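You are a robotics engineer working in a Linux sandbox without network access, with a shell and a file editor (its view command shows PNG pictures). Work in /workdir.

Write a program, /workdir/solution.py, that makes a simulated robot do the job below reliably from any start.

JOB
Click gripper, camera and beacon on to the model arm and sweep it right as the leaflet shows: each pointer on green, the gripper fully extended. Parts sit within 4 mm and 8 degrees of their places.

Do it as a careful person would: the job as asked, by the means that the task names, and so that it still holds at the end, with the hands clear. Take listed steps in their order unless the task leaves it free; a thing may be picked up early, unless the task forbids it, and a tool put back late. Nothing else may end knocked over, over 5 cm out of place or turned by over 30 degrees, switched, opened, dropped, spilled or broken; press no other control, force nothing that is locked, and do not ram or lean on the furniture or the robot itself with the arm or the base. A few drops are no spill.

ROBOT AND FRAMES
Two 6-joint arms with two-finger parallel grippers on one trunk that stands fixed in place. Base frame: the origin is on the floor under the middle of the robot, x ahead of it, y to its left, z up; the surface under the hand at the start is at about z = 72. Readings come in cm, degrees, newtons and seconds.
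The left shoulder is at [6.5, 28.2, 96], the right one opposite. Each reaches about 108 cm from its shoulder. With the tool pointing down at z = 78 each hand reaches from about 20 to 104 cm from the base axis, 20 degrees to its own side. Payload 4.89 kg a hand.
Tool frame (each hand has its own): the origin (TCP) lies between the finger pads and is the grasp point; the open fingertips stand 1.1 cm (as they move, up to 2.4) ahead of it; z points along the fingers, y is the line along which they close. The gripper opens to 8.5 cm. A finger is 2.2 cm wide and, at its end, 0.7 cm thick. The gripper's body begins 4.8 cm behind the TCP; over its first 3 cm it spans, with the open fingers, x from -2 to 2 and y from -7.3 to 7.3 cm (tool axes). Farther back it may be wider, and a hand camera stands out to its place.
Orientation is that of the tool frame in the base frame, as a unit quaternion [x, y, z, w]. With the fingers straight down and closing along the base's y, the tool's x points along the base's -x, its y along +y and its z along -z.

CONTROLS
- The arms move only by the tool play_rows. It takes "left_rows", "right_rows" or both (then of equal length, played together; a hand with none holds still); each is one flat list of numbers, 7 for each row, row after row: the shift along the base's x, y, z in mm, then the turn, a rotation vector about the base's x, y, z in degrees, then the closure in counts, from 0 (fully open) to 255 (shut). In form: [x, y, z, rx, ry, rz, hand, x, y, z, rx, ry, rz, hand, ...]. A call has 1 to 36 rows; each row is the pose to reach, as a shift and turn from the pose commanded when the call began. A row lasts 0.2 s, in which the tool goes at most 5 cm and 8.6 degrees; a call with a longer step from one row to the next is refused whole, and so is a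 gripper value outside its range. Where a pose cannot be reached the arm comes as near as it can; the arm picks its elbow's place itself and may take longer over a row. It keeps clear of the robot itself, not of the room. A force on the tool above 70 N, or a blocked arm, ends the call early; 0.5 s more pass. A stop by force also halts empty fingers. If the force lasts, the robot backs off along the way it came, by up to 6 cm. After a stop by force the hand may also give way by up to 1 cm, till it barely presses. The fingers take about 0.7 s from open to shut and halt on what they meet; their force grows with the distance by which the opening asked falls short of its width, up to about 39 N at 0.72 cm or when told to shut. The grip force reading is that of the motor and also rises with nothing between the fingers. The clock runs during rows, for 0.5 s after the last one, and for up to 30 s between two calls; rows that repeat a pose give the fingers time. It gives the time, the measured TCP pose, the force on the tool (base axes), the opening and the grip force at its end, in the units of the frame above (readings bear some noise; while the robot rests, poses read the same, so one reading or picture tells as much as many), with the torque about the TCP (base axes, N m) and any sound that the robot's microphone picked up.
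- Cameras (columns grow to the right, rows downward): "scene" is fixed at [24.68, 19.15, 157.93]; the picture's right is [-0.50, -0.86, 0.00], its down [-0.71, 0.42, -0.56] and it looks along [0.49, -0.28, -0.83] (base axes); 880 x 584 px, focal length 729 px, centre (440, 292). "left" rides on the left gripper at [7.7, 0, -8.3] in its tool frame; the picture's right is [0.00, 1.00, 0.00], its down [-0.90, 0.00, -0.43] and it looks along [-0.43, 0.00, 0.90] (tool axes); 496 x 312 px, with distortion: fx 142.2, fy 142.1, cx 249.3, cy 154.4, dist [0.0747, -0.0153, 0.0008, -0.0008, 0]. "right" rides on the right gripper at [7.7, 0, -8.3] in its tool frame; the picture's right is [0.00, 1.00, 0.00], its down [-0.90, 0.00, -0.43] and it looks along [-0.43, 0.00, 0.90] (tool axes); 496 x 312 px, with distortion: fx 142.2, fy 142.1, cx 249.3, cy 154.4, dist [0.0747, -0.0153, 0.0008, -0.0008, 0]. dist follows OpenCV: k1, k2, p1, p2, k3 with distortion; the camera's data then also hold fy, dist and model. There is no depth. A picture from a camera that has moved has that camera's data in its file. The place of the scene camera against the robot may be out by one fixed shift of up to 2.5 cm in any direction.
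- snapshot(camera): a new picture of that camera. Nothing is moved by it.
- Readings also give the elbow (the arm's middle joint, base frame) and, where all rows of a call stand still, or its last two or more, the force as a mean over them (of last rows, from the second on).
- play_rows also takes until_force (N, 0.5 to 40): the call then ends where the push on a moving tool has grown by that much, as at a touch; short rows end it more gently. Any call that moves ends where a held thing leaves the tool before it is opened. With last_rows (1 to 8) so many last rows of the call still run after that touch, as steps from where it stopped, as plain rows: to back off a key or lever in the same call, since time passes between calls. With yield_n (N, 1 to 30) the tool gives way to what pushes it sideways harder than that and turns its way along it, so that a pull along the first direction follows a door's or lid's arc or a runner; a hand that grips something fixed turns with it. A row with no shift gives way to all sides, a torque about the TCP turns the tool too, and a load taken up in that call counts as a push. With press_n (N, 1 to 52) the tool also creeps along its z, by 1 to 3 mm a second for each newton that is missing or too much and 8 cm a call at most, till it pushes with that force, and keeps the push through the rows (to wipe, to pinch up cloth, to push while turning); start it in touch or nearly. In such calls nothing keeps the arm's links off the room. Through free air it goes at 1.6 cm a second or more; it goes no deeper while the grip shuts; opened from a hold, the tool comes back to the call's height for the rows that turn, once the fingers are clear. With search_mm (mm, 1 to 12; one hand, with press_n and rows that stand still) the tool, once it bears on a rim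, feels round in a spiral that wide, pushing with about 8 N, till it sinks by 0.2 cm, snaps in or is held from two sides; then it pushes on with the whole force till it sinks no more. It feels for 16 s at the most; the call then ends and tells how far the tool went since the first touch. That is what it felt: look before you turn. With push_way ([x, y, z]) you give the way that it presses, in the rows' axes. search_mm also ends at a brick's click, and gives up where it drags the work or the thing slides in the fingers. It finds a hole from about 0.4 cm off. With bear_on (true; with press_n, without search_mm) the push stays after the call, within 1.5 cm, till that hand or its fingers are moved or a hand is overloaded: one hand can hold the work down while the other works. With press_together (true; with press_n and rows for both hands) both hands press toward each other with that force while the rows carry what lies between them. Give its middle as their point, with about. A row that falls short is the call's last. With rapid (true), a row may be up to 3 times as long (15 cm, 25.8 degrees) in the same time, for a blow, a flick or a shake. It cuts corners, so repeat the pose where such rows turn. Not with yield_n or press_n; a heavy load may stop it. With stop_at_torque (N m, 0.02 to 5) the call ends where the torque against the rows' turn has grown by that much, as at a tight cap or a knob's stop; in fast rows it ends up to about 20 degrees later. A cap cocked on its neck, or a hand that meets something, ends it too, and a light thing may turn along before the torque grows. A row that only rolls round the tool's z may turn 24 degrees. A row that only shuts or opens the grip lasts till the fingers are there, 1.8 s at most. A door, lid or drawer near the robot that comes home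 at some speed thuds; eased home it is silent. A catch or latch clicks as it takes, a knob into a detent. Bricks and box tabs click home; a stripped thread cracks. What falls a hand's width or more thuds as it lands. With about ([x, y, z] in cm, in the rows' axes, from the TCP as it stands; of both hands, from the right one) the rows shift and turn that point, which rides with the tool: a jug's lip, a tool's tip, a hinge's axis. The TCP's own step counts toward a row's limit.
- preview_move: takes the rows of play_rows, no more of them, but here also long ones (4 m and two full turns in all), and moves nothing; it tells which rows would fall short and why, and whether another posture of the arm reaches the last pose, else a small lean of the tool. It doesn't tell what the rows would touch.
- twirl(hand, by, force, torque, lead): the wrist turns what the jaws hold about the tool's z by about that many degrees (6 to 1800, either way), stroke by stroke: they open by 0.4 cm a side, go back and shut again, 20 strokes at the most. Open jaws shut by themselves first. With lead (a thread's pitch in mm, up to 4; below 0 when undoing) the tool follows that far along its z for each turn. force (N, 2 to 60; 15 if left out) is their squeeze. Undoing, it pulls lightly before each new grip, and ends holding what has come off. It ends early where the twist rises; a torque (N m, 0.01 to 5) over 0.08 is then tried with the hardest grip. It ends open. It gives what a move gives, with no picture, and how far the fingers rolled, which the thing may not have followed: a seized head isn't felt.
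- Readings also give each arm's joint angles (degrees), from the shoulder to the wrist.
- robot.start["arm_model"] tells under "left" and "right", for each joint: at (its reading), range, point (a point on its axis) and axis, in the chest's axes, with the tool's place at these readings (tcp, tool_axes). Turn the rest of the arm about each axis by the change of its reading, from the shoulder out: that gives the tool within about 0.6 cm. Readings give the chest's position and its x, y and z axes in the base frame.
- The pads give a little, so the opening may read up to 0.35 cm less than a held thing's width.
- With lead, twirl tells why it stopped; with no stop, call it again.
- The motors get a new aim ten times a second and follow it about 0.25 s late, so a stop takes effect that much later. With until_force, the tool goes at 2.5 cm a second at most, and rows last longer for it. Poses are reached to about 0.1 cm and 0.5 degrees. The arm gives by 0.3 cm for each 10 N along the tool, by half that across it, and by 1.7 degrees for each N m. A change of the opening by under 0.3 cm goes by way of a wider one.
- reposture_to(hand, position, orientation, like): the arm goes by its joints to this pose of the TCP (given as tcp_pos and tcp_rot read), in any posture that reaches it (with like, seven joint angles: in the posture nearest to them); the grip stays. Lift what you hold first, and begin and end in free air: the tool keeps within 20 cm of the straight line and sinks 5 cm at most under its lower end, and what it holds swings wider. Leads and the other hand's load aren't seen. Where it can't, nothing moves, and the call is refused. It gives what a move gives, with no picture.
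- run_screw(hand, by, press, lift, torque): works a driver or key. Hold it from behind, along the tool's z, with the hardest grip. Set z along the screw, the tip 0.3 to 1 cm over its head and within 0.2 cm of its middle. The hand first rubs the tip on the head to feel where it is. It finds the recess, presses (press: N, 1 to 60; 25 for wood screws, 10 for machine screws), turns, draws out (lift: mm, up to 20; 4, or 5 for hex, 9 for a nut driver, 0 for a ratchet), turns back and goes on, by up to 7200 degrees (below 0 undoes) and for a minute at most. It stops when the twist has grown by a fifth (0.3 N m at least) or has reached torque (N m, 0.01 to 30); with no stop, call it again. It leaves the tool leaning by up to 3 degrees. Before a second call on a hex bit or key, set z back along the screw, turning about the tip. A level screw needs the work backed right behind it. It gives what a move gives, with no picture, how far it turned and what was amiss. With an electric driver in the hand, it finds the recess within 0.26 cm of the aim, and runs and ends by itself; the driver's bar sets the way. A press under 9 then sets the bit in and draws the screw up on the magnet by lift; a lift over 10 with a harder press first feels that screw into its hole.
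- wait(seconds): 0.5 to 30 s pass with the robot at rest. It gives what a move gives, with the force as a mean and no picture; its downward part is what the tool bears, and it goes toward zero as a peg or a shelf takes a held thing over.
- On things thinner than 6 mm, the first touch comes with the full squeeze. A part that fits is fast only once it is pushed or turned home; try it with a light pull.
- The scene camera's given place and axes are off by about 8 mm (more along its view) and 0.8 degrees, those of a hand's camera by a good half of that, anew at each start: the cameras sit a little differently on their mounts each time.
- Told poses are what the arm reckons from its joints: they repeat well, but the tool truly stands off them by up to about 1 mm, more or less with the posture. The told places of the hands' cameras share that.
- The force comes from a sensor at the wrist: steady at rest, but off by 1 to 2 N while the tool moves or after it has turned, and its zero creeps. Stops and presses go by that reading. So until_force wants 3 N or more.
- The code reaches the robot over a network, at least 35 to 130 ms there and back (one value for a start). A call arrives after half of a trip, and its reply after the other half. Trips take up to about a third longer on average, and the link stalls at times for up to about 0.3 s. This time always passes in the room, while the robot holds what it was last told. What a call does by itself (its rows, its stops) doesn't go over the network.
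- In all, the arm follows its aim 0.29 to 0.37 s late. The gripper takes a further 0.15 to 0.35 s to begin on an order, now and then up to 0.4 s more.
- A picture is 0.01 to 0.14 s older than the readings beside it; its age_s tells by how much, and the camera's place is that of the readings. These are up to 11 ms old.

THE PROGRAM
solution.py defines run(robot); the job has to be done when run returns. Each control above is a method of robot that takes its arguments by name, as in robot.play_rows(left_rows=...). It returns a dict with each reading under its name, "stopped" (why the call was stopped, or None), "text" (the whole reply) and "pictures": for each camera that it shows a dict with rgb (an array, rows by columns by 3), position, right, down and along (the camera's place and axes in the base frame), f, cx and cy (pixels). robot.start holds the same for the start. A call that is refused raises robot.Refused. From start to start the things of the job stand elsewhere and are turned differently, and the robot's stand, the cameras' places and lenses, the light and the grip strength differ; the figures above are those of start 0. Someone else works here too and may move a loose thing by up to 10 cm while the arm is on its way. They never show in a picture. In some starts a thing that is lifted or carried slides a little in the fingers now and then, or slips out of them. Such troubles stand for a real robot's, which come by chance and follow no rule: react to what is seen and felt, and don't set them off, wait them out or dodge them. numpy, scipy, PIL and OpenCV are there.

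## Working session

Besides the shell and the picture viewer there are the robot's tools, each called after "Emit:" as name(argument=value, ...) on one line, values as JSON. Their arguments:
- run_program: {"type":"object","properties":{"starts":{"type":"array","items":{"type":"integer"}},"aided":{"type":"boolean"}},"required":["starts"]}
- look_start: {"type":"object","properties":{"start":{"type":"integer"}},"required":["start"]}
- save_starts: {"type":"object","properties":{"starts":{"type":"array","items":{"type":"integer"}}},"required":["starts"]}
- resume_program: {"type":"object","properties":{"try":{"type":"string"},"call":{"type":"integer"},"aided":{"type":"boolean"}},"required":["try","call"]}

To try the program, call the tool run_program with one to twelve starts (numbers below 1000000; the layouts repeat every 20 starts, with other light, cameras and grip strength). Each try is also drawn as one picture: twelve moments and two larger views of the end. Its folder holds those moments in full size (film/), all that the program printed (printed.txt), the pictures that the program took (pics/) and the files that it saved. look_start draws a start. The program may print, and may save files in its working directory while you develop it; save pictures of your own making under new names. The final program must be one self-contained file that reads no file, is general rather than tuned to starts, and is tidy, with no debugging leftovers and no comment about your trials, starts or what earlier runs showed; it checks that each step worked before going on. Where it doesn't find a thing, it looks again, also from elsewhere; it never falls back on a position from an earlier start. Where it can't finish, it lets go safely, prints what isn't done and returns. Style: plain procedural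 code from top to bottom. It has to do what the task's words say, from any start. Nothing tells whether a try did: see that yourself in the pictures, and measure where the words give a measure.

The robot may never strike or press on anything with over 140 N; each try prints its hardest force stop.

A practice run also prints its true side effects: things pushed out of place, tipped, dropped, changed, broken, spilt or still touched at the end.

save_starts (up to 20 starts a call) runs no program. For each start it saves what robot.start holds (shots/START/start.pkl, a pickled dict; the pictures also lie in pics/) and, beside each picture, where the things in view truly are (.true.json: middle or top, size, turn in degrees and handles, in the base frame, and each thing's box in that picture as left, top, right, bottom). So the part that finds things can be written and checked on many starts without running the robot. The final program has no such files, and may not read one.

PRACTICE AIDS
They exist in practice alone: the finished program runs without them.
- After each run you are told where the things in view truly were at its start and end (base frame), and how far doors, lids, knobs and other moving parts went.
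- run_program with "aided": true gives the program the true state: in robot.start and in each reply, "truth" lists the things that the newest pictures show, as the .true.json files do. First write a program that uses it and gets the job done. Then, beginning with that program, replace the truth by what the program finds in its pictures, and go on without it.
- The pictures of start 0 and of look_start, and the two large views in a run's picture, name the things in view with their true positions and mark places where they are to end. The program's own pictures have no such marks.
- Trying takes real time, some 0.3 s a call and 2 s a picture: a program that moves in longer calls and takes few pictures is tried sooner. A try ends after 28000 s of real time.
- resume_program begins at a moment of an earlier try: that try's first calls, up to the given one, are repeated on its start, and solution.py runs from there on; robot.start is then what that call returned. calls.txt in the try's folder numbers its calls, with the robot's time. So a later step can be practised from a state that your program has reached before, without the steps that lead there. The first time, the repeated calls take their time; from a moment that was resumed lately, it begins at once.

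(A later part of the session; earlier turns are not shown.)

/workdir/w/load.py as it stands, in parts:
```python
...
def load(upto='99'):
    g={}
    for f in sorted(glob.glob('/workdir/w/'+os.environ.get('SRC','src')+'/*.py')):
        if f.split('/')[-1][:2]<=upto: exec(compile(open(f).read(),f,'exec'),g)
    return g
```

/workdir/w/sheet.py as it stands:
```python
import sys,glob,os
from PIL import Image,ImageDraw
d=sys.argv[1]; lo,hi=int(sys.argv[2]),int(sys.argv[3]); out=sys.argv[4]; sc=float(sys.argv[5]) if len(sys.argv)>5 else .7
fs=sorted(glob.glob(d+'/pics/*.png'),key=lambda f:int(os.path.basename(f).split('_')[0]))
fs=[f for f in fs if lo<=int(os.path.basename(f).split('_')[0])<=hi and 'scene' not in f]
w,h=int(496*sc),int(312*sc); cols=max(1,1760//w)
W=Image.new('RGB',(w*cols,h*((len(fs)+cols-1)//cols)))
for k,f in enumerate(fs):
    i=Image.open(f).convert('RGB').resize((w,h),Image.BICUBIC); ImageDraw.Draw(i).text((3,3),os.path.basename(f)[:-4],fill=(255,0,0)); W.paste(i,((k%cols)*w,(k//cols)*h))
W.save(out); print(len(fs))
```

View /workdir/w/a.png

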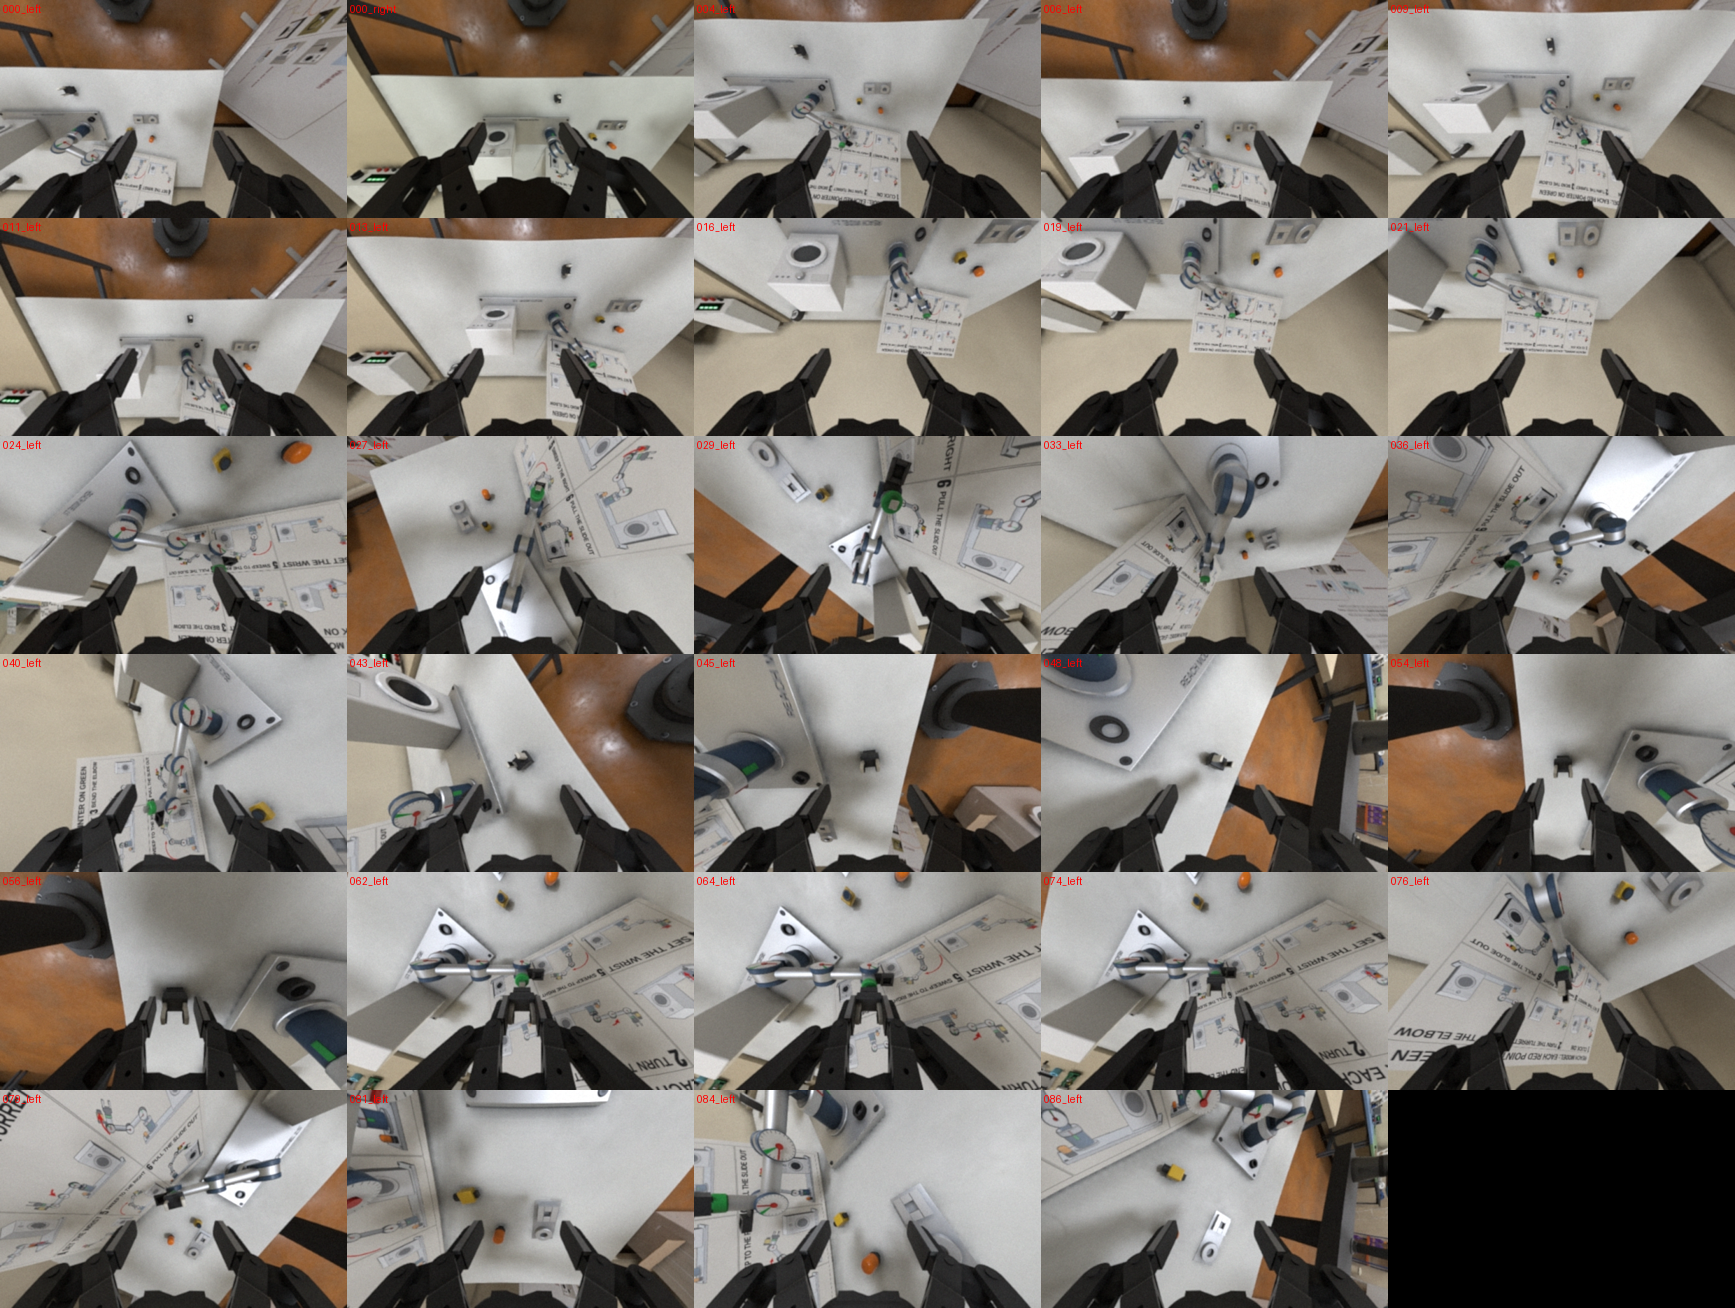

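View /workdir/runs/039_start253/film.png

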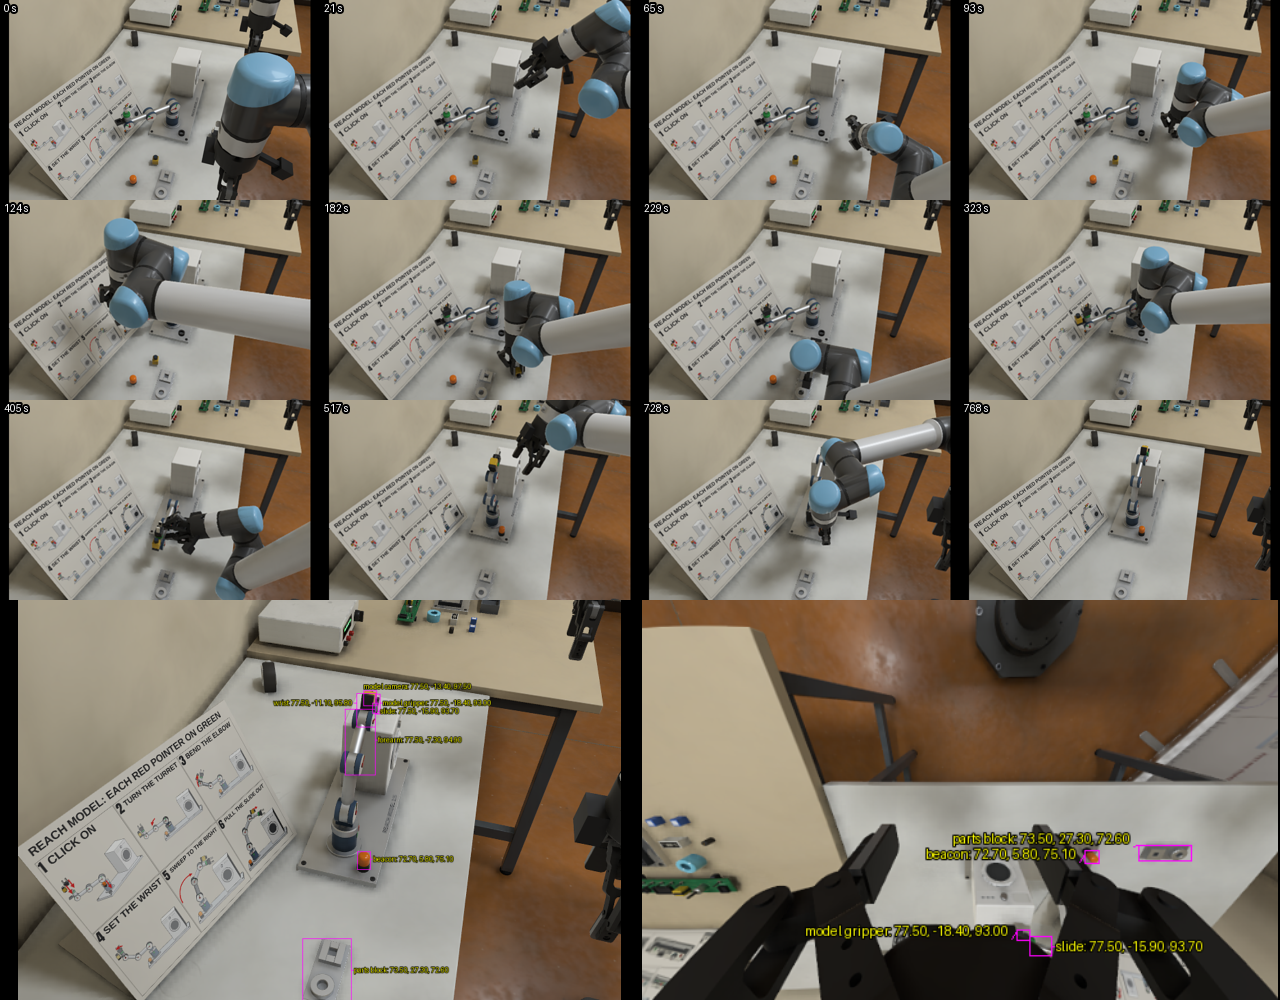

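```bash
cd /workdir/w; python - <<'E'
import json,numpy as np
np.set_printoptions(precision=1,suppress=True)
for n in (76,79,81,84):
    j=json.load(open(f'../runs/039_start253/pics/{n:03d}_left.json')); r,d,a=(np.array(j[k]) for k in('right','down','along'))
    x=-.9*d-.43*a; z=-.43*d+.9*a; tcp=np.array(j['position'])-7.7*x+8.3*z
    print(n,'cam',j['position'],'tcp',tcp,'fingertips',tcp+1.1*z+4.6*r,tcp+1.1*z-4.6*r)
E
for d in 026_start53 033_start213 034_start213 035_start13 024_start33; do echo == $d; grep -n -E "not at|shift|locate camera|pick camera|set_down" ../runs/$d/printed.txt | head -6; done; wc -l ../runs/036_start233/calls.txt; python sheet.py ../runs/039_start257 50 250 a.png 0.5; python sheet.py ../runs/039_start244 50 215 b.png 0.5; python sheet.py ../runs/039_start260 50 215 c.png 0.5
```

```text
76 cam [79.41, 7.66, 98.54] tcp [88.6 13.  94.6] fingertips [86.7 17.2 93.6] [91.3  9.2 93.6]
79 cam [91.88, 11.16, 104.32] tcp [89.2 15.9 94.5] fingertips [85.3 13.4 93.4] [93.3 18.  93.4]
81 cam [78.38, 11.48, 88.56] tcp [78.4 20.  81.2] fingertips [73.8 20.1 80.1] [83.  20.1 80.1]
84 cam [70.56, 24.88, 88.49] tcp [77.2 25.  79.4] fingertips [74.1 26.2 76.1] [80.8 22.3 81. ]
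== 026_start53
9:[76] pick camera True left w 2.17 2.19 tilt8
== 033_start213
3:[75] pick camera True left w 2.17 2.21 tilt8
== 034_start213
3:[76] pick camera True left w 2.17 2.21 tilt8
8:[125]   not at [73.7   7.28 72.02]
11:[174]   not at [79.2  20.4  71.94]
13:[215]   not at [79.2  20.4  71.96]
14:[221]   not at [51.6  35.2  71.96]
16:[263]   not at [79.2  20.4  71.93]
== 035_start13
5:[84]   not at [84.52  8.59 71.9 ]
9:[124] set_down [65.55 26.45 73.  ]
10:[124] shift gripper True left [65.6  26.43 72.95]
12:[143] set_down [70.   16.   72.11]
20:[196] set_down [66.19 28.   73.  ]
21:[196] shift gripper True left [66.18 28.06 72.98]
== 024_start33
5:[77]   not at [76.22  5.74 71.99]
15:[180] pick camera True left w 2.17 2.21 tilt8
20:[209] set_down [63.89 -0.   73.09]
21:[209] shift camera True left [63.9   0.07 73.13]
22:[224] pick camera True left w 1.95 1.99 tilt35
23:[230] set_down [62.   -0.   71.98]
292 ../runs/036_start233/calls.txt
49
42
42
```

View /workdir/w/a.png

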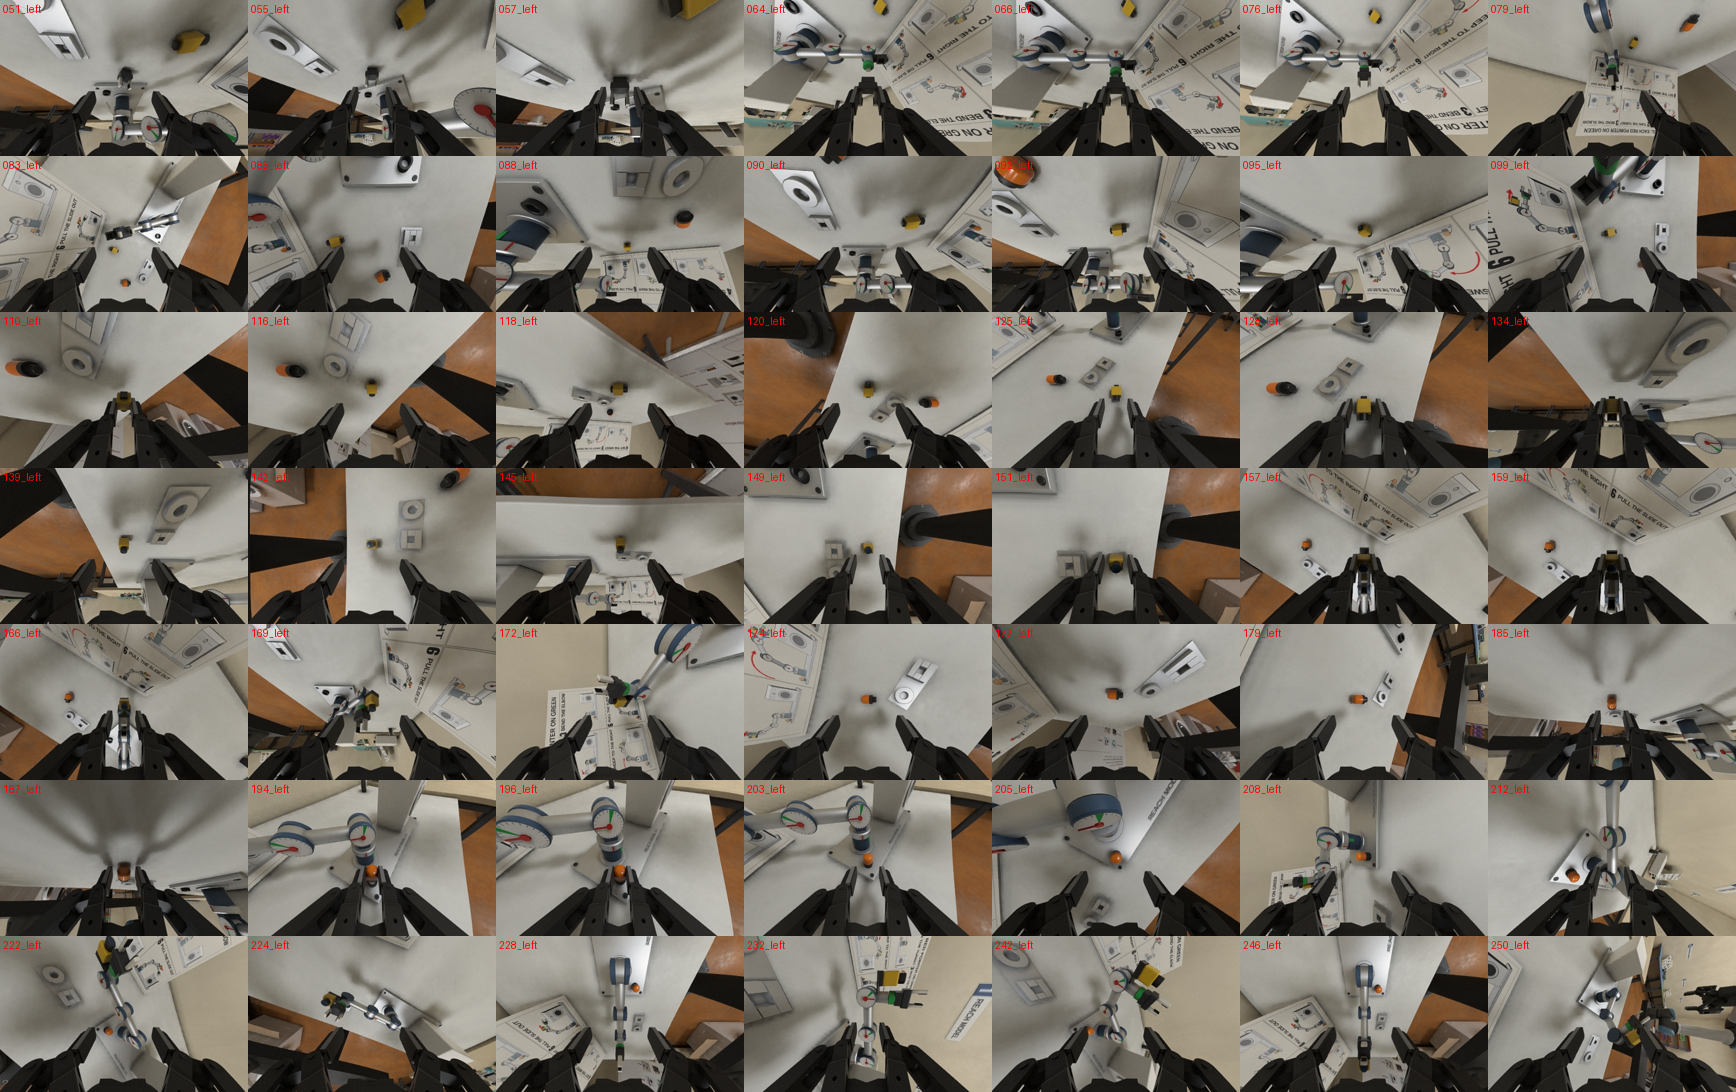

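```bash
cd /workdir/w; python sheet.py ../runs/039_start257 0 92 a.png 0.7; python - <<'E'
import json,glob,numpy as np
np.set_printoptions(precision=1,suppress=True)
for f in sorted(glob.glob('../runs/039_start257/pics/0[2-9]*_left.json')):
    j=json.load(open(f)); r,d,a=(np.array(j[k]) for k in('right','down','along'))
    x=-.9*d-.43*a; z=-.43*d+.9*a; tcp=np.array(j['position'])-7.7*x+8.3*z
    print(f[-13:-10],'cam',j['position'],'tcp',tcp,'fingertips',tcp+1.1*z+4.6*r,tcp+1.1*z-4.6*r)
E
for d in 026_start57 033_start217 022_start37; do echo == $d; head -12 ../runs/$d/printed.txt; done
```

```text
30
020 cam [57.16, 23.34, 105.08] tcp [ 68.4  23.3 104.1] fingertips [ 69.2  27.9 103.3] [ 69.1  18.7 103.3]
023 cam [64.4, 0.5, 95.04] tcp [73.6 -4.8 91.1] fingertips [76.3 -1.  90.1] [71.7 -9.  90.1]
026 cam [75.9, -10.97, 102.3] tcp [78.7 -6.2 92.5] fingertips [74.6 -4.1 91.4] [82.6 -8.7 91.4]
030 cam [83.46, 1.78, 99.65] tcp [79.2 -5.6 92.3] fingertips [83.1 -8.1 91.2] [75.1 -3.4 91.2]
033 cam [78.16, 8.39, 95.12] tcp [74.8 -0.1 88.5] fingertips [75.3 -3.7 91.5] [75.3  1.9 84.2]
037 cam [64.44, -15.2, 95.03] tcp [73.6 -9.9 91. ] fingertips [71.7 -5.7 90. ] [ 76.3 -13.7  90. ]
040 cam [80.17, -10.93, 102.3] tcp [77.4 -6.2 92.4] fingertips [73.6 -8.7 91.4] [81.5 -4.1 91.4]
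043 cam [74.97, -4.28, 90.15] tcp [72.2  0.5 80.3] fingertips [68.4 -2.1 79.2] [76.3  2.5 79.2]
047 cam [59.82, -1.23, 84.03] tcp [70.4 -1.2 80. ] fingertips [70.9  3.4 79.1] [70.9 -5.8 79.1]
051 cam [73.22, 12.16, 84.02] tcp [73.2  1.6 80. ] fingertips [77.8  1.1 79. ] [68.6  1.1 79. ]
055 cam [79.53, 10.45, 84.86] tcp [74.7  1.2 80.5] fingertips [78.6 -1.3 79.6] [70.4  2.9 79.5]
057 cam [78.54, 8.6, 80.3] tcp [73.7 -0.6 76. ] fingertips [77.6 -3.2 75. ] [69.5  1.1 74.9]
064 cam [77.45, 6.81, 98.86] tcp [84.8 -0.6 94.6] fingertips [88.4  2.3 93.6] [81.9 -4.2 93.6]
066 cam [77.46, 6.9, 96.94] tcp [84.8 -0.5 92.7] fingertips [88.4  2.4 91.7] [81.9 -4.1 91.7]
076 cam [75.83, 8.55, 99.77] tcp [83.2  1.1 95.6] fingertips [86.8  4.  94.7] [80.3 -2.5 94.7]
079 cam [74.35, -7.31, 98.8] tcp [83.5 -2.  94.8] fingertips [81.6  2.2 93.8] [86.2 -5.8 93.8]
083 cam [88.1, 0.68, 104.59] tcp [84.5  2.5 94. ] fingertips [80.7 -0.3 94. ] [88.5  4.2 92.1]
085 cam [73.61, 0.04, 90.63] tcp [73.6  5.6 80.8] fingertips [69.1  5.3 79.7] [78.3  5.3 79.7]
088 cam [60.19, 3.6, 84.44] tcp [70.7  3.6 80.4] fingertips [71.2  8.2 79.5] [71.2 -1.  79.4]
090 cam [73.58, 17.04, 84.39] tcp [73.6  6.5 80.4] fingertips [78.2  6.  79.4] [69.   6.  79.4]
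092 cam [81.99, 19.42, 84.26] tcp [82.   8.8 80.3] fingertips [86.6  8.4 79.3] [77.4  8.4 79.3]
095 cam [70.41, 12.7, 84.27] tcp [79.6  7.4 80.3] fingertips [82.3 11.2 79.3] [77.7  3.2 79.3]
099 cam [86.36, 5.97, 94.61] tcp [84.1  9.3 84.1] fingertips [79.4  8.8 84. ] [88.5  8.8 82.1]
== 026_start57
[31] shoulder l [-45.   -0.3   0.5  89.6   0. ]
[31] wrist l [-45.   -0.3   0.5  89.6   0. ]
[31] elbow l [-45.   -0.3   0.5  89.6   0. ]
[47] pick gripper True left w 2.96 2.99 tilt25
   [57]  snap
[64] shoulder l [-45.3  -0.3   0.5  89.6   0. ]
[64] wrist l [-45.3  -0.3   0.5  89.6   0. ]
[64] elbow l [-45.3  -0.3   0.5  89.6   0. ]
[78] pick camera True left w 2.17 2.21 tilt12
   [86]  snap
[108] pick beacon True left w 2.13 2.18 tilt68
   [112] 14 (left hand): the force on the tool changed by as muc 
== 033_start217
[44] pick gripper True left w 2.96 3.0 tilt25
   [54]  snap
[75] pick camera True left w 2.17 2.2 tilt12
   [84]  snap
[107] pick beacon True left w 2.13 2.12 tilt60
   [117]  snap
[141] turret l [-0.1 -0.2  0.1 90.3  0.1]
[162] elbow l [-0.2  0.  46.8 89.3 -0.1]
[181] wrist l [-0.1  0.1 45.5 45.7  0.1]
[212] stroke shoulder right 105.7 op [2.24, 2.28, 2.28, 2.28] dF [1, 7, 10, 9, 13, 13, 17, 9, 9]
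[219] shoulder r [ -1.4 104.9  45.   46.1   0. ]
[229] stroke slide right 3.6 op [2.4, 2.4] dF [0, 5, 4, 5, 0, 0]
== 022_start37
[17] survey [100.12  18.36  85.66]
[31] mount left True 0.8 [-0.06  0.15  1.12] [ 72.53 -13.68  72.01] [-45.03  -0.13   0.29  90.13   0.05]
[38] locate gripper 0.69 [73.46 -1.22 72.04]
[45] pick gripper True left w 2.15 2.2 tilt16
   [55] None snap
[55] push 0.0 left [-0.07 -0.04  0.03] Fz [0.3, -0.4, 2.2, 4.8] F [-0.5 -0.2  4.8]
[68] locate camera 0.7 [74.62  3.72 72.01]
[75] pick camera True left w 2.17 2.2 tilt12
   [83] None snap
[83] push 0.0 left [0.01 0.02 0.06] Fz [0.1, 2.1, 4.3] F [-0.3  0.2  4.3]
[96] locate beacon 0.7 [69.02 14.92 73.19]
[103]   there True 0.36 [69.03 14.91 73.21]
```

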